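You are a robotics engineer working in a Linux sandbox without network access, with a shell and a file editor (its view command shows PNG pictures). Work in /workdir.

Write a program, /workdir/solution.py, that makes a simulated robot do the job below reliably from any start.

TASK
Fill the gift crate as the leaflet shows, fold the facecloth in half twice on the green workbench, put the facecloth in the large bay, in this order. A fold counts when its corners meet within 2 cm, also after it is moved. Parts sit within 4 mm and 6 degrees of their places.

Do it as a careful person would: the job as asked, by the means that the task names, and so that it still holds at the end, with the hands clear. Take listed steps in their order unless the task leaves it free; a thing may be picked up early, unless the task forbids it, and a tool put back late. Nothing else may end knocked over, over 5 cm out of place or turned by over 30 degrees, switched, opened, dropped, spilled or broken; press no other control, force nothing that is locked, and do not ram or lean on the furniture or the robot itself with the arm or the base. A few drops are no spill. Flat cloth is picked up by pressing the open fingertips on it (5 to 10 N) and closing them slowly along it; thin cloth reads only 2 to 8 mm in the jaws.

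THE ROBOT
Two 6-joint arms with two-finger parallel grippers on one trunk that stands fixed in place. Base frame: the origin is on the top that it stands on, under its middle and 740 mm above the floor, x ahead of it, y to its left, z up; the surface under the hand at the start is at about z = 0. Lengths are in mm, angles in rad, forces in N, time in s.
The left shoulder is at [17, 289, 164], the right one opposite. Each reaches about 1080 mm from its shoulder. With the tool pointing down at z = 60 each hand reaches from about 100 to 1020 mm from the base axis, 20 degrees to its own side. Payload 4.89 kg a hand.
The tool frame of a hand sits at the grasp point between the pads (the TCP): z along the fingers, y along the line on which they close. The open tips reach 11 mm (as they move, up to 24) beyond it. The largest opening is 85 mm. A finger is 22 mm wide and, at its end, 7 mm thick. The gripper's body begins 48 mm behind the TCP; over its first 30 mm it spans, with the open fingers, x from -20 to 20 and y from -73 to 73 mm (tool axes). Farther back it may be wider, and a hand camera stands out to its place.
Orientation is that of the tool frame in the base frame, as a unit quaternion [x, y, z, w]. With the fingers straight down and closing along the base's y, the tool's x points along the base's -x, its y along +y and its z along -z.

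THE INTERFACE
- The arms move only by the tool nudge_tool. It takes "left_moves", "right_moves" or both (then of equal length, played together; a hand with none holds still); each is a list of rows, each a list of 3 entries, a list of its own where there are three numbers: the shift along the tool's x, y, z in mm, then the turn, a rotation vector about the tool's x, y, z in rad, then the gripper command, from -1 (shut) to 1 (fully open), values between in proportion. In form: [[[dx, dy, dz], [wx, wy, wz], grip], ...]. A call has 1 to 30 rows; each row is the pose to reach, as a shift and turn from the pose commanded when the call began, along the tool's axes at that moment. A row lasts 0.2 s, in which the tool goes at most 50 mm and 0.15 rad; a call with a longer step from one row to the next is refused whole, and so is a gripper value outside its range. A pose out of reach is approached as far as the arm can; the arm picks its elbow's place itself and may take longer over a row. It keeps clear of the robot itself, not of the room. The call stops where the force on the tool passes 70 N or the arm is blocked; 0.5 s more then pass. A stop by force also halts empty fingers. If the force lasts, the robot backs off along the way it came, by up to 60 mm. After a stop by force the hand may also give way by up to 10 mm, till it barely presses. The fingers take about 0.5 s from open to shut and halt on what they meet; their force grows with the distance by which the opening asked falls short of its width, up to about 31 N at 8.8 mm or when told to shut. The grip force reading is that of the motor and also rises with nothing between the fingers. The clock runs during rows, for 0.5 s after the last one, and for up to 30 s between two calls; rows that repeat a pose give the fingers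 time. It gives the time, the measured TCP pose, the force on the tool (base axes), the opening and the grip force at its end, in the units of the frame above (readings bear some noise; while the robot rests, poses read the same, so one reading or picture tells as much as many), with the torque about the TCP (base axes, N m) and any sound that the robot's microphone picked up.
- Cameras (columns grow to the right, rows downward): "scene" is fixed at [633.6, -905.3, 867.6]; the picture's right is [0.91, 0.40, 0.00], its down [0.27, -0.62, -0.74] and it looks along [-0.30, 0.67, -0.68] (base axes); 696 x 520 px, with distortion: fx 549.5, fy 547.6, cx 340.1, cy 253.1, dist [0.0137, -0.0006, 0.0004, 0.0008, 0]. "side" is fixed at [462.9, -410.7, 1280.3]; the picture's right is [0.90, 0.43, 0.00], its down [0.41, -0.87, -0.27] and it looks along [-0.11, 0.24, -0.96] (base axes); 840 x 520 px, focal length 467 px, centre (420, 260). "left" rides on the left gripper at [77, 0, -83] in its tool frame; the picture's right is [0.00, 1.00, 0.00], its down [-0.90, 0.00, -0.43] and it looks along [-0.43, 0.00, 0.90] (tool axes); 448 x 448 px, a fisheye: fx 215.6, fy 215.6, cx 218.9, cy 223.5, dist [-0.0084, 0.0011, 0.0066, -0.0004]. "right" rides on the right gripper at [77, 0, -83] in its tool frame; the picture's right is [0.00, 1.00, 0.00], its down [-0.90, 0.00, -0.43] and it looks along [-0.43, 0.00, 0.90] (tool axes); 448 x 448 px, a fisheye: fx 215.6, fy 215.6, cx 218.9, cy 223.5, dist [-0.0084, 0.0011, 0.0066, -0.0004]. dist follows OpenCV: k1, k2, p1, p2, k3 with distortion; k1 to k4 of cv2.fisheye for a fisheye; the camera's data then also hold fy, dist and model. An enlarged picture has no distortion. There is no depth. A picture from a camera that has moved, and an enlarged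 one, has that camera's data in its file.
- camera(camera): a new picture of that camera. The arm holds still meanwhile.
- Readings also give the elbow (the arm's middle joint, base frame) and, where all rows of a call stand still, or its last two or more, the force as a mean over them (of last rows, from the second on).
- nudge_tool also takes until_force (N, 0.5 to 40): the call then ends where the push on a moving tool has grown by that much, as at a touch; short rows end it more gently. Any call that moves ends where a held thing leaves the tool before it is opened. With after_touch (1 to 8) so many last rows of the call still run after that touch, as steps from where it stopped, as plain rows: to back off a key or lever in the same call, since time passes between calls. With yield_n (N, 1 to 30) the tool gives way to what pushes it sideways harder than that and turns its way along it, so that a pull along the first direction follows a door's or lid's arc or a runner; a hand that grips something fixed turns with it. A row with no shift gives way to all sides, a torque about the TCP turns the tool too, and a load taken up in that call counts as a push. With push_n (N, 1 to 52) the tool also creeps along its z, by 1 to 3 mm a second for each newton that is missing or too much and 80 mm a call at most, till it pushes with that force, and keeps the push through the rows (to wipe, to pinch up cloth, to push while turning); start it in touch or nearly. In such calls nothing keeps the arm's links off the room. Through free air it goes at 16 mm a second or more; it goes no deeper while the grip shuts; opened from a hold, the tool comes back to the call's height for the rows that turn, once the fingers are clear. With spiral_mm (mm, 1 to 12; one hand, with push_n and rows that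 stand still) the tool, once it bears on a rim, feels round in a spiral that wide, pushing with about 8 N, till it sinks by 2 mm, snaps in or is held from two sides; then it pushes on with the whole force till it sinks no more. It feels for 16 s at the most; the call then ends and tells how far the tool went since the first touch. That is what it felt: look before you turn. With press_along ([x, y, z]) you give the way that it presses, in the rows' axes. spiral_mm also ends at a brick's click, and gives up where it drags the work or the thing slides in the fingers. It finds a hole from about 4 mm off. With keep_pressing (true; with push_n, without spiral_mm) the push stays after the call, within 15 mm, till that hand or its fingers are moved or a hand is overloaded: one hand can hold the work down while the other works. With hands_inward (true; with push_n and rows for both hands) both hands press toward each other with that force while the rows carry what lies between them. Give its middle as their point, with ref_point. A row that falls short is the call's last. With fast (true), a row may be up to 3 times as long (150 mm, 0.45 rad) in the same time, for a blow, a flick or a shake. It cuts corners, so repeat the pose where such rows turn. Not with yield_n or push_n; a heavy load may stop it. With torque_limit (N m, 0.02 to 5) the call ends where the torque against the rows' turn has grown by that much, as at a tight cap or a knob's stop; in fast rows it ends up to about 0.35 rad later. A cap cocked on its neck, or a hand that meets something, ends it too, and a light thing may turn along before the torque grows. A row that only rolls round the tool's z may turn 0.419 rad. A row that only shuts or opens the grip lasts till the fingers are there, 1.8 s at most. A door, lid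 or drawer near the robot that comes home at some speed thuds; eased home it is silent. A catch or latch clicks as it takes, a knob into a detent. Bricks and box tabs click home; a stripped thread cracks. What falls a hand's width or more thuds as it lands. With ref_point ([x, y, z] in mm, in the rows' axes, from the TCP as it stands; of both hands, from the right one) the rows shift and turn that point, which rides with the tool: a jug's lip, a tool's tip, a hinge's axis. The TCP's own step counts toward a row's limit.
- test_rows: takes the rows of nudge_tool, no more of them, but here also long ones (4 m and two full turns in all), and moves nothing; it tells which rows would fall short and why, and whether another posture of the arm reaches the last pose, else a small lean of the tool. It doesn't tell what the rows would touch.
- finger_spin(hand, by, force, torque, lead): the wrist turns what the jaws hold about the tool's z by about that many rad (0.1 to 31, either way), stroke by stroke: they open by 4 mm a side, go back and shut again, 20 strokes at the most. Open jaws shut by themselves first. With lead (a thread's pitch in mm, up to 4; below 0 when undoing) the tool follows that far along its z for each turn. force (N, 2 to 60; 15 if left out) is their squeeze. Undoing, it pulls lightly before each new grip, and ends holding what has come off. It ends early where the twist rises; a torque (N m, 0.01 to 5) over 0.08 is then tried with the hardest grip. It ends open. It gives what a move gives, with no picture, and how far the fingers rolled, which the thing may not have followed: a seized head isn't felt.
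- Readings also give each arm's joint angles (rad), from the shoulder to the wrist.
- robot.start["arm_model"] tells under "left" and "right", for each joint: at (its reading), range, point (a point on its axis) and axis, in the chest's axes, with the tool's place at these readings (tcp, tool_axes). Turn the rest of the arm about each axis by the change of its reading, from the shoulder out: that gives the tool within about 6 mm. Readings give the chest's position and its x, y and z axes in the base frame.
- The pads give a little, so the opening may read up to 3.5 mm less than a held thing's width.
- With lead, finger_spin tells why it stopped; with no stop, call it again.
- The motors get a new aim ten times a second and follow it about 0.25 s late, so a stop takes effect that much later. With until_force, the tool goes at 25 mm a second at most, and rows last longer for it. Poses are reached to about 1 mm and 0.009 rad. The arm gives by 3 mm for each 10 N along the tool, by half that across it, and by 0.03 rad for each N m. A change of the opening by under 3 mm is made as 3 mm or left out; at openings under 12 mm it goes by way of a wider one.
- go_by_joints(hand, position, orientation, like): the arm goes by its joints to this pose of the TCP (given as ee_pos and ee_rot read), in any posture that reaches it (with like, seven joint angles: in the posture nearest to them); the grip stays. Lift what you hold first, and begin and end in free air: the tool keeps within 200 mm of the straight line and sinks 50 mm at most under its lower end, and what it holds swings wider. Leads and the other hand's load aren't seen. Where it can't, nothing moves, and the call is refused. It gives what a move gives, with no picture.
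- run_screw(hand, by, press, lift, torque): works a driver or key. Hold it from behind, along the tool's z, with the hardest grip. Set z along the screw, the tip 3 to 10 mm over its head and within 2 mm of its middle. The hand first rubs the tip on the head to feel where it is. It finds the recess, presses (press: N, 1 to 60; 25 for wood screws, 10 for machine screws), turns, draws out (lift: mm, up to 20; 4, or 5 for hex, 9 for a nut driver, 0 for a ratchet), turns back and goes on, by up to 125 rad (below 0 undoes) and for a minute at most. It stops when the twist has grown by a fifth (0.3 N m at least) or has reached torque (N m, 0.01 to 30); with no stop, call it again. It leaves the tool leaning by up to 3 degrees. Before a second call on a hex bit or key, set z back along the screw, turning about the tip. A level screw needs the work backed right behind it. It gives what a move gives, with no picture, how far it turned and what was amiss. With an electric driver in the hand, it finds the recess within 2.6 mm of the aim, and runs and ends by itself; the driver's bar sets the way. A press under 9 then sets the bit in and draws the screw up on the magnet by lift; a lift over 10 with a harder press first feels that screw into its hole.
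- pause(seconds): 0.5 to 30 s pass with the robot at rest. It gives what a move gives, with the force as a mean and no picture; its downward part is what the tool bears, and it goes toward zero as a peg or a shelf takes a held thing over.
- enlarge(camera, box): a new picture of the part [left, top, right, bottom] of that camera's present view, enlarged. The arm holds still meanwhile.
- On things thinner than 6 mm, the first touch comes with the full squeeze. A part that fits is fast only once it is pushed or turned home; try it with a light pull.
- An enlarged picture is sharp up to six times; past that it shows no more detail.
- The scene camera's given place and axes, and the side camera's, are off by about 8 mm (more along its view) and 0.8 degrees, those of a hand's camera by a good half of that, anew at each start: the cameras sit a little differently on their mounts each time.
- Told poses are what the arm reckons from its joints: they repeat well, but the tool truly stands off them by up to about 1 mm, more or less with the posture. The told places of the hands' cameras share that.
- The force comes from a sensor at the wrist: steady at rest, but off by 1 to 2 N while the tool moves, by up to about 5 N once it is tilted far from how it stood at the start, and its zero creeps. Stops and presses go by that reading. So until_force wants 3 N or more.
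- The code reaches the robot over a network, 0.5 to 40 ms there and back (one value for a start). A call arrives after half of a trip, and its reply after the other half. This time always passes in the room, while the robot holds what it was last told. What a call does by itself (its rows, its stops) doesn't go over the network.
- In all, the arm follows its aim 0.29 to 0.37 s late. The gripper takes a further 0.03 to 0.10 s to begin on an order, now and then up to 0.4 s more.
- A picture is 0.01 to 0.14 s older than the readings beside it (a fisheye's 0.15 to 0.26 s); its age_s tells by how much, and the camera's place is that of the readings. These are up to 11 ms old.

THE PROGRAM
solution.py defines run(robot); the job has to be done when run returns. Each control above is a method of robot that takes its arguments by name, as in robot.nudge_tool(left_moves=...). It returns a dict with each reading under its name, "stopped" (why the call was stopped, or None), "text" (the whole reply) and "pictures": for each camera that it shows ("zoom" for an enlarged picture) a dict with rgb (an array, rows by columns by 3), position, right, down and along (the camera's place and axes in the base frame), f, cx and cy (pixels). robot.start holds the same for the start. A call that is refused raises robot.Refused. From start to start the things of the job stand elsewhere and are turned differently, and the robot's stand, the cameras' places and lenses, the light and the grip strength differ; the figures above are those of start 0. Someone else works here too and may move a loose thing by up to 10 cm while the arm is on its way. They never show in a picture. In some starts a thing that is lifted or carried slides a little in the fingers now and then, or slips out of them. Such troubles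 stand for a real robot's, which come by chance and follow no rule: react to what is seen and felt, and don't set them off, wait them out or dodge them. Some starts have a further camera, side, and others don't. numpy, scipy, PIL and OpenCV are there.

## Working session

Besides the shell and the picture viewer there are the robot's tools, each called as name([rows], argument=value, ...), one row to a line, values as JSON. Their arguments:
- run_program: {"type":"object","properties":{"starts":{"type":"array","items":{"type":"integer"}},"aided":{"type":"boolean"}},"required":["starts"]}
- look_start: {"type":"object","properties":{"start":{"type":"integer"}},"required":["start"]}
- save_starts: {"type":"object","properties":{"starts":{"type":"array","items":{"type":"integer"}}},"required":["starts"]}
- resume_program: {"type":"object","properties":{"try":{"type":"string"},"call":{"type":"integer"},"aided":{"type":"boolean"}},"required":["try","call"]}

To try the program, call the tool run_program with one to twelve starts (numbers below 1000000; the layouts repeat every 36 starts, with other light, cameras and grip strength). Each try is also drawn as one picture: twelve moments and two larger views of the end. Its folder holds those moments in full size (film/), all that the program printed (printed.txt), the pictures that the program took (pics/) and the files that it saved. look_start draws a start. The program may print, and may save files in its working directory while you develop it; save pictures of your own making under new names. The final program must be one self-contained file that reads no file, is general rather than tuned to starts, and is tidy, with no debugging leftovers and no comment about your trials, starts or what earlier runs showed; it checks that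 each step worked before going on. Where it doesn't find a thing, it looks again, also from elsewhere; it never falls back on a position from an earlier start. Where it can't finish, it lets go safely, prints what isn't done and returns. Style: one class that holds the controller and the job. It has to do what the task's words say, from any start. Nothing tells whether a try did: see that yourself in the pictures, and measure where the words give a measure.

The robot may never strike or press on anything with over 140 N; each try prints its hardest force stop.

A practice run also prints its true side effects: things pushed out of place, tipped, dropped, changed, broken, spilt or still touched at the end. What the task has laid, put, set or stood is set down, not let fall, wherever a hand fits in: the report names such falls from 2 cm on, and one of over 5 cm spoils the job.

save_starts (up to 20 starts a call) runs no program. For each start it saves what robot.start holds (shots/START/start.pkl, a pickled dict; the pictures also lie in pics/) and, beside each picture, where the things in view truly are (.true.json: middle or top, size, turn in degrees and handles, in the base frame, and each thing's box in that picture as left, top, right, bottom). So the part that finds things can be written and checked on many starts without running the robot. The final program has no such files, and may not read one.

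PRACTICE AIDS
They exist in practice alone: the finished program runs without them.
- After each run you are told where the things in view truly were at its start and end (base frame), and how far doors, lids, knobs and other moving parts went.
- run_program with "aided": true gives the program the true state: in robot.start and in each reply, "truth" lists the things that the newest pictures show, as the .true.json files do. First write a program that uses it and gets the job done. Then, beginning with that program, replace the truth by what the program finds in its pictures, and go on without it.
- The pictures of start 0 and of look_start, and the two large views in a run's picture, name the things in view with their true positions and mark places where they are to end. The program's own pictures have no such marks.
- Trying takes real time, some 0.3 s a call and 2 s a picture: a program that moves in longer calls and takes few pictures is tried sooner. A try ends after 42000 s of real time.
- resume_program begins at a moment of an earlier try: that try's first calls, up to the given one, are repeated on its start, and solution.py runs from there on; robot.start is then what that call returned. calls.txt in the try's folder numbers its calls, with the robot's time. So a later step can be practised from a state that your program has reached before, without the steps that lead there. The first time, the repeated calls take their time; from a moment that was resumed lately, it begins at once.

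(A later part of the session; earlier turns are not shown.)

```bash
cd /workdir; cat parts/40_cloth.py
```

```text
    # ------------------------------------------------------------------ seeing the cloth

    def find_cloth(self):
        """The middle of the cloth, searched for from one place after another."""
        for eye in ((480.0, 330.0), (560.0, 150.0), (420.0, 520.0), (520.0, -80.0)):
            self.travel("left", self.over("left", eye, 540.0, 0.0, 0.3), gap=FULL_GAP)
            view = self.look("left")
            self.widen_bench(view)
            for pixels in self.blobs(view, "pink", 7000.0, 150000.0):
                return self.on_level(view, pixels.mean(axis=0), 10.0) * [1.0, 1.0, 0.0]
        raise RuntimeError("the facecloth was not found")

    def cloth_outline(self, view, level):
        """The outline of the cloth on a level, anticlockwise in steps of 2 mm; None unless the view shows all of it."""
        pink = cv2.resize(self.shade(view, "pink"), None, fx=2, fy=2, interpolation=cv2.INTER_LINEAR) > 0.5
        contours = cv2.findContours(cv2.morphologyEx(pink.astype(np.uint8), cv2.MORPH_OPEN, np.ones((3, 3))),
                                    cv2.RETR_EXTERNAL, cv2.CHAIN_APPROX_NONE)[0]
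        if not contours:
            return None
        outline = self.on_level(view, (max(contours, key=cv2.contourArea)[:, 0] - 0.5) / 2, level)
        area = cv2.contourArea(outline[:, :2].astype(np.float32), True)
        if abs(area) < 7000.0 or not self.visible(view, outline).all():
            return None
        outline = ndimage.gaussian_filter1d(outline[::int(np.sign(area))], 1.5, axis=0, mode="wrap") * [1.0, 1.0, 0.0]
        closed = np.r_[outline, outline[:1]]
        run = np.r_[0.0, np.cumsum(np.linalg.norm(np.diff(closed, axis=0), axis=1))]
        return np.stack([np.interp(np.arange(0.0, run[-1], 2.0), run, column) for column in closed.T], axis=1)

    def see_cloth(self, half=230.0, level=4.0):
        """Look at the cloth from above and give its outline."""
        for _ in range(4):
            middle = self.find_cloth() if self.cloth is None else self.cloth
            eyes = [middle + [x, 0.0, z] for z in (500.0, 440.0) for x in (0.0, -60.0, 60.0, -120.0)]
            views = self.look_from("left", eyes, self.patch(middle, half, half), 0.0)
            outline = self.cloth_outline(views[0], level) if views else None
            self.cloth = None if outline is None else (outline.min(axis=0) + outline.max(axis=0)) / 2
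            if outline is not None and np.linalg.norm(self.cloth - middle) < 70.0:
                return outline
            half = 270.0
        raise RuntimeError("the facecloth cannot be made out")

    def tip(self, outline, index):
        """An outline at one of its places: the lines to both sides, and how much it looks like a corner of the cloth."""
        sides, crookedness = {}, 0.0
        for sense in (1, -1):
            points = outline[(index + sense * np.arange(3, 24)) % len(outline)]
            way = np.linalg.svd(points - points.mean(axis=0), full_matrices=False)[2][0]
            sides[sense] = way * np.sign(way @ (points[-1] - points[0]))
            crookedness += np.std(points @ np.cross(UP, way))
        angle = (self.bearing(sides[-1]) - self.bearing(sides[1])) % (2 * np.pi)
        return {"index": index, "point": outline[index], "sides": sides, "angle": angle,
                "merit": -abs(angle - np.pi / 2) - 0.3 * crookedness}

    @staticmethod
    def inner_angles(outline):
        angles = 0.0
        for steps in (6, 14):
            ahead, behind = np.roll(outline, -steps, axis=0) - outline, np.roll(outline, steps, axis=0) - outline
            angles = angles + (np.arctan2(behind[:, 1], behind[:, 0]) - np.arctan2(ahead[:, 1], ahead[:, 0])) % (2 * np.pi) / 2
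        return angles

    def cloth_tips(self, outline):
        """The pointed places of an outline, the likeliest corner first."""
        angles = self.inner_angles(outline)
        indices = np.flatnonzero((angles == ndimage.minimum_filter1d(angles, 21, mode="wrap")) & (angles < 2.45))
        return sorted((self.tip(outline, index) for index in indices), key=lambda tip: -tip["merit"])

    def neighbours(self, outline):
        """Pairs of places that may be the two ends of one edge, the likeliest first; the outline runs from the one to the other.

        A hem that lies free is as long as the cloth is wide, and has no notch where other folds come over it.
        """
        tips, pairs, notches = self.cloth_tips(outline), [], np.maximum(self.inner_angles(outline) - np.pi - 0.2, 0.0)
        ends = list(itertools.permutations(tips, 2))
        ends += [(tip, self.tip(outline, (tip["index"] + sense * 125) % len(outline)))[::sense] for tip in tips[:2] for sense in (1, -1)]
        for first, second in ends:
            steps = np.arange(1 + (second["index"] - first["index"]) % len(outline))
            if 130.0 < np.linalg.norm(second["point"] - first["point"]) < CLOTH_SIDE + 25.0:
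                worse, better = sorted((first["merit"], second["merit"]))
                pairs.append((0.7 * worse + 1.5 * better - abs(2.0 * len(steps) - CLOTH_SIDE) / 70.0
                              - 2.0 * notches[(first["index"] + steps) % len(outline)].max(), first, second))
        return [pair[1:] for pair in sorted(pairs, key=lambda pair: -pair[0])]

    @staticmethod
    def rectangle(outline):
        """The places where an outline comes nearest to the corners of its bounding rectangle, and how well it fills them."""
        points = outline[:, :2].astype(np.float32)
        frame = cv2.minAreaRect(points)
        indices = np.sort(cdist(cv2.boxPoints(frame), points).argmin(axis=1))
        return indices, cv2.contourArea(points) / np.prod(frame[1])

    # ------------------------------------------------------------------ handling the cloth with both hands

    def pinch_place(self, tip, sense):
        """Where the fingers pinch near a tip, and the way along the held edge, which leaves the tip in this sense."""
        along = tip["sides"][sense]
        inward = self.turn(UP * sense * np.arctan2(PINCH_INSET, PINCH_ASIDE) * min(tip["angle"] / (np.pi / 2), 1.0)) @ along
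        return tip["point"] + np.hypot(PINCH_ASIDE, PINCH_INSET) * inward, along

    def pinch_pose(self, hand, place, along, lean, flip=0):
        """The pose with the shut fingertips at a place, closing across a way."""
        return self.unwound(hand, self.backed(self.at(place, None, self.bearing(along) + flip * np.pi, lean), self.tip_reach(0.0)))

    def leans(self, hand, place, along):
        """The leans that a hand may take: to pinch only such as keep its fingertips level."""
        leans = [np.zeros(2)] + [self.lean_to(along, angle) for angle in (0.15, -0.15, 0.3, -0.3, 0.45, -0.45, 0.6, -0.6)]
        if place[2] > 50.0:
            leans += [self.lean_to(place - self.base(hand), angle) for angle in (0.15, 0.3, 0.45, 0.6)]
        if place[2] > 0.0:
            leans += [lean + self.lean_to(np.cross(UP, along), tilt) for lean in leans[:7] for tilt in (0.25, -0.25)]
        return leans

    def stance(self, places, flips):
        """Poses of the hands for these places, ways and tilts, leant as little as will do; None if no lean helps."""
        options = [[(lean @ lean, hand, self.pinch_pose(hand, place, along, lean + tilt, flips[hand]), {}) for lean in self.leans(hand, place, along)]
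                   for hand, (place, along, tilt) in places.items()]
        for choice in sorted(itertools.product(*options), key=lambda choice: sum(option[0] for option in choice)):
            for _, hand, pose, known in choice:
                if not known:
                    known.update(clear=self.clearance(hand, pose, PINCH_GAP - 8.0) > 5.0, arm=self.arm_spheres(hand, pose, PINCH_GAP))
            if all(option[3]["clear"] for option in choice) and (len(choice) < 2 or self.spheres_apart(choice[0][3]["arm"], choice[1][3]["arm"]) > 32.0):
                return {hand: pose for _, hand, pose, _ in choice}
        return None

    def stances(self, stations, flips):
        """The stances at a row of stations; None unless they and the ways between them are clear."""
        found = []
        for places in stations:
            found.append(self.stance(places, flips))
            if found[-1] is None:
                return None
        for before, after in zip(found, found[1:]):
            for share in (0.25, 0.5, 0.75):
                poses = {hand: pose + share * (self.near(after[hand], pose) - pose) for hand, pose in before.items()}
                if (min(self.clearance(hand, pose, PINCH_GAP - 8.0) for hand, pose in poses.items()) < 2.0
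                        or (len(poses) > 1 and self.arms_apart(poses, PINCH_GAP) < 24.0)):
                    return None
        return found

    def edge(self, corners):
        """The edge from one corner to the next, as its middle and heading; ahead of it, to its left, lies the cloth."""
        return np.r_[(corners[0][:2] + corners[1][:2]) / 2, self.bearing(corners[1] - corners[0])]

    def by_edge(self, edge, along=0.0, ahead=0.0, height=0.0):
        return np.r_[edge[:2], height] + along * self.heading(edge[2]) + ahead * self.heading(edge[2] + np.pi / 2)

    def moved_edge(self, edge, along=0.0, ahead=0.0, turn=0.0):
        return np.r_[self.by_edge(edge, along, ahead)[:2], edge[2] + turn]

    def blend(self, first, second, share):
        return first + share * (np.r_[second[:2], self.wrap(second[2], first[2])] - first)

    def station(self, offsets, edge, ahead, height, tilt=0.0):
        """The places of hands at these offsets along an edge, so far ahead of it and above it, with the fingertips swung ahead by the tilt."""
        return {hand: (self.by_edge(edge, offset, ahead, height), -np.copysign(1.0, offset) * self.heading(edge[2]),
                       self.lean_to(self.heading(edge[2] + np.pi / 2), tilt)) for hand, offset in offsets.items()}

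    def plan_lead(self, stations):
        """Stances for a row of stations, with the hands turned whichever way round leans them least; None if there are none."""
        plans = [self.stances(stations, dict(zip(stations[0], flips))) for flips in itertools.product((0, 1), repeat=len(stations[0]))]
        return min(filter(None, plans), default=None,
                   key=lambda stances: sum(np.linalg.norm(pose[3:5]) for stance in stances for pose in stance.values()))

    def station_room(self, places):
        """The room of both arms at a station, with the leans that suit best."""
        options = []
        for hand, (place, along, tilt) in places.items():
            poses = {lean: self.pinch_pose(hand, place, along, tilt + self.lean_to(along, lean)) for lean in (0.0, 0.2, 0.45)}
            options.append([(self.clearance(hand, pose, PINCH_GAP), lean, self.arm_spheres(hand, pose, PINCH_GAP)) for lean, pose in poses.items()])
        return max(min(left[0], right[0], self.spheres_apart(left[2], right[2]) - 25.0) - 10.0 * (left[1] + right[1])
                   if min(left[0], right[0]) > -50.0 else -100.0 for left, right in itertools.product(*options))

    def lines(self, depth, margin, stations):
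        """Lines on the left of the crate beside which cloth of this depth lies free, the handiest for these stations first."""
        others = np.r_[self.obstacles["crate"][::3], self.obstacles["leaflet"][:29], self.rings([(0.0, 110.0)]) + self.base("left")]
        half, options = np.array([CLOTH_SIDE / 2, depth / 2]), []
        for x, angle in itertools.product(np.arange(380.0, 560.0, 20.0), (0.0, -0.2, -0.4, -0.6, -0.8)):
            axes, free = self.turn(UP * angle), []
            for y in np.arange(130.0, 340.0, 5.0):
                line = np.array([x, self.things["crate"]["place"][1] + y, angle])
                middle = self.by_edge(line, 0.0, depth / 2)
                room = min(self.bench_room(middle + self.patch(0.0, *half) @ axes.T), (np.abs((others - middle) @ axes)[:, :2] - half).max(axis=1).min())
                free += [(room, line)] * bool(room > margin)
            for room, line in free[:7:3]:
                room = min(room - 10.0, 25.0)
                for places in stations(line):
                    room = min(room, self.station_room(places)) if room > -15.0 else room
                options.append((room - np.linalg.norm(line[:2] - self.base("right")[:2]) / 40.0, line))
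        return [line for _, line in sorted(options, key=lambda option: -option[0])]

    def lane_station(self, lane, width, along, height):
        """Both hands across the lane, the right one near its edge."""
        return self.station({"left": width, "right": -0.0}, self.moved_edge(lane, along, PINCH_ASIDE, np.pi / 2), 0.0, height)

    def choose_places(self):
        """Choose the lane in which the cloth is spread and the line along which it is folded."""
        width, half = CLOTH_SIDE - 2 * PINCH_ASIDE, CLOTH_SIDE / 2
        lanes = self.lines(CLOTH_SIDE, 10.0, lambda line: [self.lane_station(line, width, along, height) for along, height in (
            (-170.0, 240.0), (125.0, 0.0), (-125.0, 0.0), (-125.0, 90.0), (175.0, 290.0), (-175.0, 290.0))])
        strips = self.lines(half, 24.0, lambda line: [self.station({"left": 50.0, "right": -50.0}, self.moved_edge(line, along, half / 2, np.pi / 2), 0.0, height, tilt)
                                                      for along, height, tilt in ((half - 30.0, 0.0, 0.12), (20.0 - half, 22.0, 0.0))])
        if not lanes or not strips:
            raise RuntimeError("there is no room on the bench to fold the facecloth")
        self.lane = lanes[0]
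        for off, line in itertools.product(((-8.0, 18.0), (5.0,)), strips[:10]):
            self.strip, corners = line, np.array([self.by_edge(line, *corner) for corner in ((half, 0.0), (half, half), (-half, half), (-half, 0.0))])
            if all(self.plan_second_fold(corners + ahead * self.heading(line[2] + np.pi / 2)) for ahead in off) and self.plan_first_fold(corners[[3, 0]]):
                return
        self.strip = strips[0]

    def lead(self, stances, step=22.0):
        paths = {hand: [self.pose(hand)] for hand in stances[0]}
        for stance, (hand, path) in itertools.product(stances, paths.items()):
            path.append(self.near(stance[hand], path[-1]))
        if not self.drive({hand: path[1:] for hand, path in paths.items()}, step=step):
            raise RuntimeError(f"the arms were stopped: {self.now['stopped']}")

    def carry(self, stances, step=22.0):
        self.lead(stances, step)
        if any(self.opening(hand) < 1.0 for hand in stances[0]):
            raise RuntimeError("the fingers do not hold the facecloth")

    def touch(self, low):
        """Bring the open fingertips down on the cloth."""
        self.lead([{hand: self.shifted(pose, UP * 30.0) for hand, pose in low.items()}], 30.0)
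        for hand, pose in low.items():
            self.move(hand, self.near(self.shifted(pose, -UP * 12.0), self.pose(hand)), step=4.0, until_force=4.0)

    def pinch(self, low, high, gap=PINCH_GAP):
        """Press the open fingertips on the cloth and shut them slowly."""
        for hand in high:
            self.travel(hand, high[hand], gap=gap)
        self.touch(low)
        self.set_gap(list(low), 0.0, rows=5, push_n=7.0)

    def release(self, hands, gap):
        self.set_gap(hands, gap + 8.0, rows=4)
        self.lead([{hand: self.shifted(self.pose(hand), UP * rise) for hand in hands} for rise in (30.0, 110.0)], 25.0)

    def stand_by(self):
        """Take the right arm out of the view of the cloth."""
        self.park("right")

    def spread(self, outline):
        """Lift the cloth by what seems an edge, pull that straight, and draw the cloth down in the lane."""
        length, across = CLOTH_SIDE - PINCH_INSET - PINCH_GAP / 2, self.heading(self.lane[2] + np.pi / 2)
        path = [(CLOTH_SIDE / 2 + 25.0, length + 50.0), (CLOTH_SIDE / 2 + 20.0, length - 5.0), (-50.0, 30.0), (CLOTH_SIDE / 2 - length, 8.0)]
        for first, second in self.neighbours(outline)[:4]:
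            places = (self.pinch_place(first, 1), self.pinch_place(second, -1))
            width = np.linalg.norm(places[0][0] - places[1][0])
            sense = 1 if (places[1][0] - places[0][0]) @ across > 0.0 else -1
            grips = dict(zip(HANDS[::-sense], places))
            start = [{hand: (grips[hand][0] + UP * height, grips[hand][1], np.zeros(2)) for hand in HANDS} for height in (0.0, 90.0)]
            stances = self.plan_lead(start + [self.lane_station(self.lane, width, -sense * along, height) for along, height in path])
            if stances:
                break
        else:
            raise RuntimeError("the hands cannot both reach the facecloth")
        self.pinch(*stances[:2])
        self.carry(stances[1:2])
        self.carry(stances[2:3])
        pose = self.pose("left")
        self.move("left", self.shifted(pose, (380.0 - width) * across), step=5.0, until_force=4.0)
        wider = self.pose("left")[:3] - pose[:3] - 6.0 * across
        self.lead([dict(stance, left=self.shifted(stance["left"], wider)) for stance in stances[2:]])
        self.release(HANDS, PINCH_GAP)
        self.cloth = self.by_edge(self.lane, 0.0, CLOTH_SIDE / 2)

    def corner_near(self, view, guess, outward, level=4.0):
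        """The outermost point of the cloth in a level direction, near a guess; None if no corner is seen there."""
        span = np.arange(-55.0, 56.0)
        points = guess + np.stack(np.broadcast_arrays(span[:, None], span[None, :], level), axis=-1)
        pink = ndimage.binary_opening(self.sample(self.shade(view, "pink"), self.project(view, points)) > 0.5, np.ones((3, 3)))
        if not 0.02 < pink.mean() < 0.75:
            return None
        corner = points[pink][np.argsort(points[pink] @ outward)[-8:]].mean(axis=0) * [1.0, 1.0, 0.0]
        return corner if np.abs(corner - guess).max() < 50.0 and self.visible(view, corner + self.patch(0.0, 8.0, 8.0)).all() else None

    def see_ends(self, hands, corners, level=4.0):
        """The ends of an edge of the cloth, each as the nearest of these hands sees it near a guess."""
        edge, ends = self.edge(corners), []
        for corner, sign in zip(corners, (-1.0, 1.0)):
            hand = min(hands, key=lambda hand: np.linalg.norm((self.pose(hand)[:3] - corner)[:2]))
            ends.append(self.corner_near(self.look(hand, corner, 60.0), corner, self.by_edge(edge, sign, -1.0) - self.by_edge(edge), level))
        return ends

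    def scoop(self, low, high, corners, gap, level=4.0):
        """Take an edge by its faces: the inner fingertip holds the cloth down while the outer one turns the edge up against it."""
        forward = self.heading(self.edge(corners)[2] + np.pi / 2)
        inward = {hand: np.sign(self.axes(pose)[:, 1] @ forward) * np.array([0.0, gap / 2, 0.0]) for hand, pose in low.items()}
        low, high = [{hand: self.shifted(pose, -self.axes(pose) @ inward[hand]) for hand, pose in stance.items()} for stance in (low, high)]
        for hand in high:
            self.travel(hand, high[hand], gap=gap)
        ends = self.see_ends(low, corners[:2], level)
        self.report("scoop", corners[:2], ends)
        self.touch(low)
        moves = {hand + "_moves": [] for hand in low}
        for share, hand in itertools.product(np.arange(1, 13) / 8, low):
            self.gap[hand] = gap * float(np.clip(1.125 - share, 0.0, 1.0))
            moves[hand + "_moves"].append(self.row(hand, min(share, 1.0) * inward[hand]))
        self.call("nudge_tool", **moves, push_n=7.0)

    def lay_down(self, stances, way, gap=34.0):
        """Set a held edge down, open the fingers and draw them off in the way that the edge is to fall."""
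        self.carry(stances, 12.0)
        self.set_gap(list(stances[0]), gap, rows=3)
        self.lead([{hand: self.shifted(self.pose(hand), out * way + rise * UP) for hand in stances[0]} for out, rise in ((22.0, 14.0), (26.0, 90.0))], 16.0)

    def plan_first_fold(self, corners):
        """Stances that take the cloth by the edge between two corners and hang it over the line for folding."""
        start, hem, hanging = self.edge(corners), self.strip, CLOTH_SIDE - P["reach1"]
        sense = 1.0 if np.cos(start[2] - hem[2] + np.pi / 4) > 0.0 else -1.0
        start[2] += np.pi * (sense < 0.0)
        taken, taut = ({"left": -half, "right": half} for half in (np.linalg.norm(corners[1] - corners[0]) / 2 - FOLD_ASIDE, CLOTH_SIDE / 2 - FOLD_ASIDE - 2.0))
        path = [(start, sense * P["reach1"], 0.0), (start, sense * P["reach1"], 90.0), (self.blend(start, hem, 0.33), 10.0, 190.0), (self.blend(start, hem, 0.67), 0.0, 280.0)]
        down = [(-15.0, hanging + 55.0), (-20.0, hanging + 6.0), (80.0, hanging - 38.0), (130.0, hanging - 95.0), (135.0, hanging - 145.0), (100.0, 88.0),
                (P["flap1"] + 25.0, 53.0, 0.15), (P["flap1"], 13.0, 0.3)]
        return self.plan_lead([self.station(taken, *stop) for stop in path] + [self.station(taut, hem, *stop) for stop in down])

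    def first_fold(self, corners, stances):
        """Lift the cloth by an edge, lay its far half down and bring the edge back over that."""
        self.scoop(*stances[:2], corners, 40.0)
        self.carry(stances[1:2])
        self.carry(stances[2:5])
        self.carry(stances[5:10], 16.0)
        planned = np.array([self.by_edge(self.strip, along) for along in (-CLOTH_SIDE / 2, CLOTH_SIDE / 2)])
        ends = self.see_ends(HANDS, planned)
        self.report("hem", planned, ends)
        if any(end is None for end in ends):
            ends = planned
        hem, length = self.edge(ends), np.linalg.norm(ends[1] - ends[0])
        spare = np.clip(length + P["over"] - P["inset"] - CLOTH_SIDE + 4.0, -12.0, 2.0)
        shifts = {"left": -(P["over"] + P["inset"] + spare) / 2, "right": -(P["over"] + P["inset"] - spare) / 2}
        swing = self.wrap(hem[2] - self.strip[2])
        self.lay_down([{hand: self.at(self.by_edge(hem, shifts[hand]) + self.turn(UP * swing) @ (pose[:3] - self.by_edge(self.strip)), None, pose[5] + swing, pose[3:5])
                        for hand, pose in stance.items()} for stance in stances[10:]], self.heading(hem[2] - np.pi / 2))
        self.cloth = self.by_edge(hem, 0.0, CLOTH_SIDE / 4)

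    def plan_second_fold(self, corners):
        """Stances that take the strip by the end between its first two corners and lead that in an arc onto the other end."""
        start, end, width = self.edge(corners), self.edge(corners[:1:-1]), np.linalg.norm(corners[1] - corners[0])
        end = self.moved_edge(end, (width - np.linalg.norm(corners[2] - corners[3])) / 2)
        length, reach, flap = np.linalg.norm(end[:2] - start[:2]), P["reach2"], P["flap2"]
        for tilt in (P["tilt2"], 0.12):
            path = [(start, reach, 0.0, tilt), (start, reach, 70.0, tilt), (start, reach + 20.0, 45.0, tilt)]
            path += [(self.blend(start, end, ahead / length), 0.0, height) for ahead, height in ((95.0, 88.0), (155.0, 106.0), (215.0, 90.0))]
            path += [(end, -flap - 20.0, 58.0), (end, -flap, 24.0)]
            stances = self.plan_lead([self.station({"left": width / 2 - FOLD_ASIDE, "right": FOLD_ASIDE - width / 2}, *stop) for stop in path])
            if stances:
                return stances
        return None

    def second_fold(self, corners, stances):
        self.scoop(*stances[:2], corners, P["gap2"], 8.0)
        self.carry(stances[2:4], 16.0)
        self.carry(stances[4:7], 16.0)
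        self.lay_down(stances[7:], self.unit(corners[3] - corners[0]))
        self.cloth = (3.0 * (corners[2] + corners[3]) + corners[0] + corners[1]) / 8

    def put_away(self, corners):
        """Lift the folded cloth by the creases between its first two corners and draw it down into the large bay."""
        crate, start, reach, tilt = self.things["crate"], self.edge(corners), P["reach3"], P["tilt3"]
        end = np.r_[self.placed(crate, [27.0, 80.0, 0.0])[:2], self.bearing(-crate["axes"][:, 0])]
        hanging = CLOTH_SIDE / 2 - reach + CRATE_FLOOR
        path = [(start, reach, 0.0, tilt), (start, reach, 90.0, tilt), (start, reach + 10.0, 70.0, tilt), (start, reach + 40.0, hanging + 80.0),
                (self.blend(start, end, 0.5), 110.0, hanging + 110.0), (end, 165.0, hanging + 110.0), (end, 165.0, hanging + 14.0, tilt / 2), (end, 95.0, hanging - 18.0, tilt),
                (end, reach + 18.0, 62.0, tilt), (end, reach, CRATE_FLOOR + 23.0, tilt)]
        stances = self.plan_lead([self.station({"left": 0.0}, *stop) for stop in path])
        if stances is None:
            raise RuntimeError("the hand cannot take the facecloth to the crate")
        self.scoop(*stances[:2], corners, P["gap3"], 15.0)
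        self.carry(stances[2:3], 16.0)
        self.carry(stances[3:6], 16.0)
        self.carry(stances[6:7], 12.0)
        self.carry(stances[7:9], 12.0)
        self.lay_down(stances[9:], crate["axes"][:, 1] * 0.5, 44.0)
        self.cloth = self.placed(crate, [27.0, 10.0, 0.0])
```

```bash
cd /workdir; cat exp/c13.py; echo ------; cat exp/debug.py; echo -----; cat exp/c11.py; echo ----; cat parts/00_head.py; cat parts/90_job.py
```

```text
def side(s, tag, c, half=55):
    v = s.as_view(s.scene, 'scene'); p = s.project(v, c); r = half * v['f'][0] / np.linalg.norm(c - v['place'])
    r = s.call('enlarge', camera='scene', box=[int(p[0] - r), int(p[1] - r), int(p[0] + r), int(p[1] + r)]); s.k += 1
    cv2.imwrite('snap%02d_%s.jpg' % (s.k, tag), np.asarray(r['pictures']['zoom']['rgb'])[:, :, ::-1]); s.cl('snap ' + tag)
    K = np.array(s.th('facecloth')[0]['own_corners'], float); k = K[np.argmin(np.linalg.norm(K - c, axis=1))]
    p, A = s.tool('left'); t = p + A[:, 2] * 24
    log('T', tag, 'corner out %.0f up %.0f z %.0f gap %.1f f %.0f' % (-(k - t) @ s.fw, k[2] - t[2], k[2], s.opening('left'), s.now['left_force'][2]), 'vs pin %.0f' % (-(k - s.pin) @ s.fw))

def run(robot):
    s = Cl.resume(robot); s.k = 0; s.snaps = False; al = s.heading(s.lane[2])
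    try:
        s.park('right')
        for n, (gap, reach, tilt, push, tilt2) in enumerate(VAR):
            side(s, 'x', np.array([450., 300, 0]), 230) if 0 else s.call('camera', camera='scene')
            K = np.array(s.th('facecloth')[0]['own_corners'], float) * [1, 1, 0]; e = s.edge(K[[2, 3]]); w = np.linalg.norm(K[2] - K[3]) / 2
            off = (w - 20) * (1 if n % 2 == 0 else -1); reach -= 3
            st = s.plan_lead([s.station({'left': off}, e, reach, z, tilt) for z in (0.0, 70.0)])
            pin = s.pin = s.by_edge(e, off, reach, 5.0); fw = s.fw = s.heading(e[2] + np.pi / 2); log('T', VAR[n])
            low, high = [x['left'] for x in st]; sg = np.sign(s.axes(low)[:, 1] @ fw)
            def pose(g, t, z, d=0.0):
                p = s.at(pin + d * fw, z, low[5], s.lean_to(fw, t)); A = s.axes(p)
                return s.shifted(p, -A @ [0, sg * g / 2, s.tip_reach(g)])
            s.travel('left', pose(gap, tilt, 90), gap=gap); tgt = pin - 5 * fw + 15 * UP
            s.go('left', pose(gap, tilt, 25)); s.move('left', pose(gap, tilt, -10), step=4.0, until_force=4.0)
            s.call('nudge_tool', left_moves=[s.row('left')] * 4, push_n=push)
            p = s.pose('left'); z = (p[:3] + s.axes(p) @ [0, sg * gap / 2, s.tip_reach(gap)])[2]
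            for a, b in ((0, 0.6), (0.6, 1.0)):
                rows = []; P0 = pose(gap * (1 - a), tilt + a * (tilt2 - tilt), z); A0 = s.axes(P0)
                for u in np.linspace(a, b, 5)[1:]:
                    s.gap['left'] = gap * (1 - u); g = max(gap * (1 - u), 3); q = pose(g, tilt + u * (tilt2 - tilt), z)
                    rows.append(s.row('left', A0.T @ (q[:3] - P0[:3]), Rotation.from_matrix(A0.T @ s.axes(q)).as_rotvec()))
                s.call('nudge_tool', left_moves=rows + rows[-1:] * 2, push_n=push); side(s, 'c', tgt)
            s.go('left', pose(3, tilt2, 20, 0), pose(3, 0, 45, 8), step=12); side(s, 'up', tgt + 30 * UP)
            s.go('left', pose(3, 0.3, 8), step=12); s.set_gap('left', 34, rows=3); side(s, 'open', tgt)
            p = s.pose('left'); s.go('left', s.shifted(p, 14 * UP - 22 * fw), s.shifted(p, 90 * UP - 26 * fw), step=16); side(s, 'off', tgt)
    except Exception: log(traceback.format_exc())
    log('END', s.calls, s.now['time_s'])
VAR = [(40., 24., 0.12, 15., 0.12), (40., 24., 0.12, 7., 0.12), (46., 32., 0.11, 15., 0.11), (46., 32., 0.11, 15., -0.4), (36., 20., 0.14, 15., -0.3), (58., 44., 0.08, 15., 0.08)]
------


import pickle, builtins, traceback, time, functools
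_f = open('log.txt', 'w') if __name__ != 'solution' else None
def fmt(x):
    if isinstance(x, (np.ndarray, float, np.floating)): return np.round(x, 2).tolist()
    if isinstance(x, dict) and 'place' in x and 'kind' in x:
        return '%s@%s z%s yaw%.1f sup%.2f' % (x['kind'], np.round(x['place'], 1).tolist(), np.round(x['axes'][:, 2], 3).tolist(), np.degrees(np.arctan2(x['axes'][1, 0], x['axes'][0, 0])), x['support'])
    if isinstance(x, (list, tuple)) and len(x) < 8: return [fmt(y) for y in x]
    if isinstance(x, (str, int, bool, type(None), np.bool_)): return x
    return '..'
def log(*a): builtins.print(*[fmt(x) for x in a], file=_f, flush=True)
def print(*a): log('PRINT', *[str(x) for x in a])
class Dbg(Job):
    def __init__(s, robot):
        s.n = 0; s.calls = 0; s.truth = robot.start.get('truth'); s.tag = ''; s.depth = 0; s.stack = []
        super().__init__(robot)
        pickle.dump(robot.start, open('start.pkl', 'wb'))
    @classmethod
    def resume(cls, robot):
        import base64, zlib
        s = cls.__new__(cls); s.__dict__.update(pickle.loads(zlib.decompress(base64.b64decode(STATE))))
        s.robot = robot; s.n = 0; s.truth = robot.start.get('truth'); s.tag = ''; s.depth = 0; s.stack = []
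        s.now.update(robot.start)
        return s
    def call(s, name, **a):
        r = super().call(name, **a); s.calls += 1
        if r.get('truth'): s.truth = r['truth']
        if r['stopped']: log('  ' * s.depth, 'STOP', s.calls, r['stopped'][r['stopped'].find(':') + 1:][:50], *[x for h in HANDS if h + '_moves' in a for x in (s.pose(h), r[h + '_force'])])
        for l in r['text'].split('\n'):
            if 'sound' in l or 'hear' in l or 'thud' in l: log('SOUND', s.calls, l)
        return r
    def th(s, name):
        T = (s.truth['things'] if isinstance(s.truth, dict) else s.truth) or []
        return [t for t in T if name in t['name']]
    def look(s, hand, points=None, margin=0.0):
        v = super().look(hand, points, margin); s.n += 1
        v['id'] = s.n
        pickle.dump(dict(v, truth=s.truth, mount=dict(s.mount), gain=dict(s.gain), call=s.calls, tag=s.tag or '/'.join(s.stack), things=dict(s.things), held={h: s.held[h] and dict(s.held[h]) for h in HANDS}, seated=list(s.seated), now={k: x for k, x in s.now.items() if k not in ('pictures', 'truth')}), open('v%03d.pkl' % s.n, 'wb'))
        return v
    def note(s, name, thing):
        if thing and not (s.stack and s.stack[-1] in ('make_room', 'slide_leaflet')):
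            T = sorted(s.th(thing['kind']), key=lambda t: np.linalg.norm(np.array(t['centre']) - thing['place']))[:1]
            log('  ' * s.depth, 'note v%d' % s.n, name, thing, *['TRUE %s yaw %s tilt %s' % (t['centre'], t.get('yaw'), t.get('tilt')) for t in T])
        super().note(name, thing)
    def note_carried(s, hand, thing):
        T = sorted(s.th(thing['kind']), key=lambda t: np.linalg.norm(np.array(t['centre']) - thing['place']))[:1]
        log('  ' * s.depth, 'carried v%d' % s.n, thing, 'moved', thing['place'] - s.carried(hand)['place'], 'gap', s.opening(hand), *['TRUE %s yaw %s tilt %s' % (t['centre'], t.get('yaw'), t.get('tilt')) for t in T])
        super().note_carried(hand, thing)
    def set_gap(s, hands, gap, rows=1, **o):
        r = super().set_gap(hands, gap, rows, **o)
        if gap > 0 and getattr(s, 'snaps', 0): s.snap('open')
        if gap == 0: log('  ' * s.depth, 'shut', *[x for h in ([hands] if isinstance(hands, str) else hands) for x in (s.pose(h), s.opening(h), r[h + '_force'])])
        return r
    def show(s, h, *a): log(s.calls, s.now['time_s'], *a, h, s.pose(h), s.now[h + '_force'], s.opening(h), s.now[h + '_grip_force'])
    def save(s):
        pickle.dump({k: ({a: x for a, x in v.items() if a not in ('pictures', 'truth')} if k == 'now' else v) for k, v in s.__dict__.items() if k not in ('robot', 'start', 'n', 'calls', 'truth', 'tag', 'depth', 'stack')}, open('state%03d.pkl' % s.calls, 'wb'))
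def traced(name):
    f = getattr(Job, name)
    def g(s, *a, **k):
        log('  ' * s.depth + '>', name, 'call', s.calls, 't', s.now['time_s'], *a, *([s.pose(a[0]), s.now[a[0] + '_torque']] if name in ('lower', 'rub') else [])); s.depth += 1; s.stack.append(name)
        if s.depth == 1: s.save()
        try:
            r = f(s, *a, **k)
            if r is not None: log('  ' * s.depth + '=', r)
            return r
        finally: s.depth -= 1; s.stack.pop()
    setattr(Dbg, name, g)
for _n in 'overview calibrate measure_leaflet survey make_room slide_leaflet fill pick take hand_over seat lower rub withdraw in_place find_crate_again'.split():
    if hasattr(Job, _n): traced(_n)

class Cl(Dbg):
    k = 0
    def snap(s, tag, half=230):
        if not s.snaps: return
        c = np.mean([s.tool(h)[0] for h in HANDS if h == 'left' or not s.parked(h)], axis=0); c[2] = max(c[2] - 110, 20); half = s.half
        v = s.as_view(s.scene, 'scene'); p = s.project(v, c); r = half * v['f'][0] / np.linalg.norm(c - v['place'])
        box = [int(max(p[0] - r, 0)), int(max(p[1] - r, 0)), int(min(p[0] + r, 695)), int(min(p[1] + r, 519))]
        r = s.call('enlarge', camera='scene', box=box); s.k += 1
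        cv2.imwrite('snap%02d_%s.jpg' % (s.k, tag), np.asarray(r['pictures']['zoom']['rgb'])[:, :, ::-1]); s.cl('snap ' + tag)
    def cl(s, tag):
        for t in s.th('facecloth'): log('CLOTH', tag, 'v%d' % s.n, 'call', s.calls, 't', s.now['time_s'], str(np.array(t['own_corners']).astype(int).tolist()).replace(' ', ''), t['lies_open'], t['top_z'])
        for t in s.th('leaflet'):
            if getattr(s, 'leaf', t['centre']) != t['centre']: log('LEAFLET MOVED', s.leaf, t['centre'])
            s.leaf = t['centre']
    def lead(s, stances, step=22.0):
        super().lead(stances, step); log('  lead', s.calls, *[x for h in stances[0] for x in (s.pose(h), s.now[h + '_force'], s.opening(h))])
        if s.gap['left'] == 0: s.snap('lead')
    def see_cloth(s, *a, **k):
        o = super().see_cloth(*a, **k); s.cl('see'); s.save(); return o
    def report(s, *a): log('REPORT', *a); s.cl('report')
    snaps = False; half = 230
    def quad(s, o):
        idx, fill = s.rectangle(o); P = o[idx]; s.area = cv2.contourArea(o[:, :2].astype(np.float32)) / 9e4; s.filled = fill
        log('RECT', P[:, :2].round(), np.linalg.norm(P - np.roll(P, -1, 0), axis=1), fill, s.area); return P
    def towards(s, Q, way): return np.roll(Q, -np.argmax([(Q[i] + Q[(i + 1) % 4]) @ way for i in range(4)]), 0)
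    def begin(s, robot):
        s.scene = dict(robot.start['pictures']['scene'], rgb=np.zeros((2, 2, 3), np.uint8))
        s.prepare(); s.seated = list(STEPS); s.note('crate', s.things['crate']); s.park('right'); s.choose_places(); log('LANE', s.lane, s.strip)
    def flatten(s):
        s.half = 260
        for n in range(5):
            s.stand_by(); o = s.see_cloth(); Q = s.quad(o)
            if s.area > 0.93 and s.filled > 0.92: log('STAGE flat'); return o, Q
            log('STAGE spread')
            try: s.spread(o)
            except RuntimeError as e:
                log('PRINT', str(e)); s.release([h for h in HANDS if s.gap[h] == 0], 50) if 0 in s.gap.values() else None
        raise RuntimeError('not flat')
    def fold1(s, Q):
        s.half = 220
        for k in sorted(range(4), key=lambda k: -np.linalg.norm(Q[k] - Q[(k + 1) % 4])):
            R = np.roll(Q, -k, 0); st = s.plan_first_fold(R)
            if st: log('STAGE fold1', R[:2]); s.first_fold(R, st); break
        else: raise RuntimeError('no plan for fold 1')
        s.stand_by(); log('STAGE strip'); return s.quad(s.see_cloth(200, 8))
    def fold2(s, Q):
        s.half = 150
        R = s.towards(Q, s.heading(s.strip[2])); st = s.plan_second_fold(R)
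        if not st: raise RuntimeError('no plan for fold 2')
        s.second_fold(R, st); s.stand_by(); log('STAGE packet'); return s.quad(s.see_cloth(130, 15))
    def away(s, Q):
        s.half = 130
        s.put_away(s.towards(Q, s.heading(s.strip[2] + np.pi / 2))); log('STAGE bay'); return s.quad(s.see_cloth(130, 20))
-----

def run(robot):
    s = Cl(robot)
    try:
        s.begin(robot); key = tuple(s.things['crate']['place'][:2]); P.update(min(VARIANTS, key=lambda v: np.hypot(v[0] - key[0], v[1] - key[1]))[2]); log('PARAM', str(P))
        o, Q = s.flatten(); s.snaps = True
        s.away(s.fold2(s.fold1(Q)))
    except Exception: log(traceback.format_exc())
    log('END', s.calls, s.now['time_s'])
----
"""Fill the gift crate, fold the facecloth in half twice and lay it in the large bay.

A pose is [x, y, z, lean_x, lean_y, yaw]: the tool points straight down, is turned by yaw
about the vertical and then leant by the level rotation vector (lean_x, lean_y).
Lengths are in mm, angles in rad, forces in N.
"""
import itertools

import cv2
import numpy as np
from scipy import ndimage
from scipy.optimize import least_squares
from scipy.spatial.distance import cdist
from scipy.spatial.transform import Rotation

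HANDS = ("left", "right")
UP = np.array([0.0, 0.0, 1.0])
TOOL_DOWN = np.diag([-1.0, 1.0, -1.0])
FULL_GAP = 85.0

MOUNT_SLACK = (5.0, 5.0, 8.0, 0.01, 0.01, 0.01)
SLACK_FREE = (30.0, 30.0, 10.0, 0.2, 0.2, 0.4)
SLACK_NEAR = (5.0, 5.0, 3.0, 0.05, 0.05, 0.1)
SLACK_FIXED = (0.3, 0.3, 0.3, 0.003, 0.003, 0.003)
SLACK_LEVEL = (30.0, 30.0, 0.01, 1e-4, 1e-4, 0.3)
SLACK_RESTING = (10.0, 10.0, 0.2, 0.002, 0.002, 0.2)
SLACK_COARSE = (30.0, 30.0, 5.0, 0.01, 0.01, 0.3)

NAMES = {"long": "long divider", "short": "short divider", "pink": "pink bottle", "teal": "teal flask",
         "orange": "orange bottle", "purple": "purple jar", "blue": "blue bottle"}

# Hue, its spread and the least saturation.
COLOURS = {"wood": (42.0, 12.5, 0.25), "brown": (20.0, 10.0, 0.28), "orange": (24.0, 9.0, 0.58),
           "bench": (132.0, 34.0, 0.08), "teal": (177.0, 11.0, 0.45), "blue": (218.0, 16.0, 0.4),
           "purple": (272.0, 20.0, 0.3), "pink": (342.0, 20.0, 0.18), "white": (0.0, 180.0, 0.0)}

BOARD_TOP = 8.0
CRATE_HALF = (126.0, 129.0, 20.0)
CRATE_FLOOR, SLOT_TOP, CRATE_RIM = 5.0, 36.5, 40.0
DIVIDERS = {"long": (122.5, 2.0, 18.0), "short": (22.5, 2.0, 18.0)}
# Radius, heights of shoulder and neck, radius of the cap, whole height.
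BOTTLES = {"pink": (19.2, 52.0, 62.0, 10.1, 84.0), "teal": (20.0, 71.0, 79.0, 12.0, 96.0),
           "orange": (19.8, 59.5, 67.0, 16.7, 86.0), "purple": (20.5, 39.0, 41.5, 20.3, 56.0),
           "blue": (19.5, 52.0, 61.0, 13.8, 78.0)}
# The leaflet's steps: each part with its place in the crate, x towards the large bay, and its turn.
STEPS = ([("long", -72.0, 0.0, np.pi / 2)] + [("short", -97.0, y, 0.0) for y in (-75.0, -25.0, 25.0, 75.0)]
         + [(kind, -97.0, 50.0 * bay - 100.0, 0.0) for bay, kind in enumerate(("pink", "teal", "orange", "purple", "blue"))])
LEAFLET_HALF = 210.0
LEAFLET_FACE = ((96.0, 2.0), (-45.0, 265.0))
CLOTH_SIDE = 300.0
# A pinch: the opening it starts with, and how far it lies from the side and from the held edge of the cloth.
PINCH_GAP, PINCH_ASIDE, PINCH_INSET = 50.0, 24.0, 33.0
FOLD_ASIDE = 20.0
P = dict(reach1=24.0, flap1=22.0, over=10.0, inset=12.0, reach2=34.0, tilt2=0.25, gap2=48.0, flap2=26.0, reach3=42.0, tilt3=0.4, gap3=62.0)


class Job:
    """The controller of both arms and the job that they do."""

    def __init__(self, robot):
        self.robot = robot
        self.start = robot.start
        self.now = dict(robot.start)
        self.gap = {hand: FULL_GAP for hand in HANDS}
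        self.mount = {hand: np.zeros(6) for hand in HANDS}
        self.lens = {hand: self.lens_in_tool(hand) for hand in HANDS}
        self.gain = {hand: np.ones(3) for hand in HANDS}
        self.held = {hand: None for hand in HANDS}
        self.things = {}
        self.bench = np.zeros((0, 2), np.float32)
        self.cloth = None
        self.lane = self.strip = None
        self.seated = []
        self.tried = []
        self.obstacles = {"mast": self.rings([(z, 36.0) for z in np.arange(0.0, 1000.0, 40.0)])[::3]}

    # ------------------------------------------------------------------ the job

    def prepare(self):
        """Set the cameras right and learn where everything is."""
        for hand in HANDS:
            self.balance(self.as_view(self.start["pictures"][hand], hand))
        self.right_arms()
        self.overview()
        self.calibrate("left")
        self.measure_leaflet("left")
        self.park("left")
        self.calibrate("right")

    def fill_crate(self):
        self.survey()
        home = self.things["leaflet"]["place"]
        self.make_room(self.loose())
        for step in STEPS:
            self.fill(step)
        shift = (home - self.things["leaflet"]["place"]) * [1.0, 1.0, 0.0]
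        if np.linalg.norm(shift) > 20.0:
            self.slide_leaflet(shift)
```

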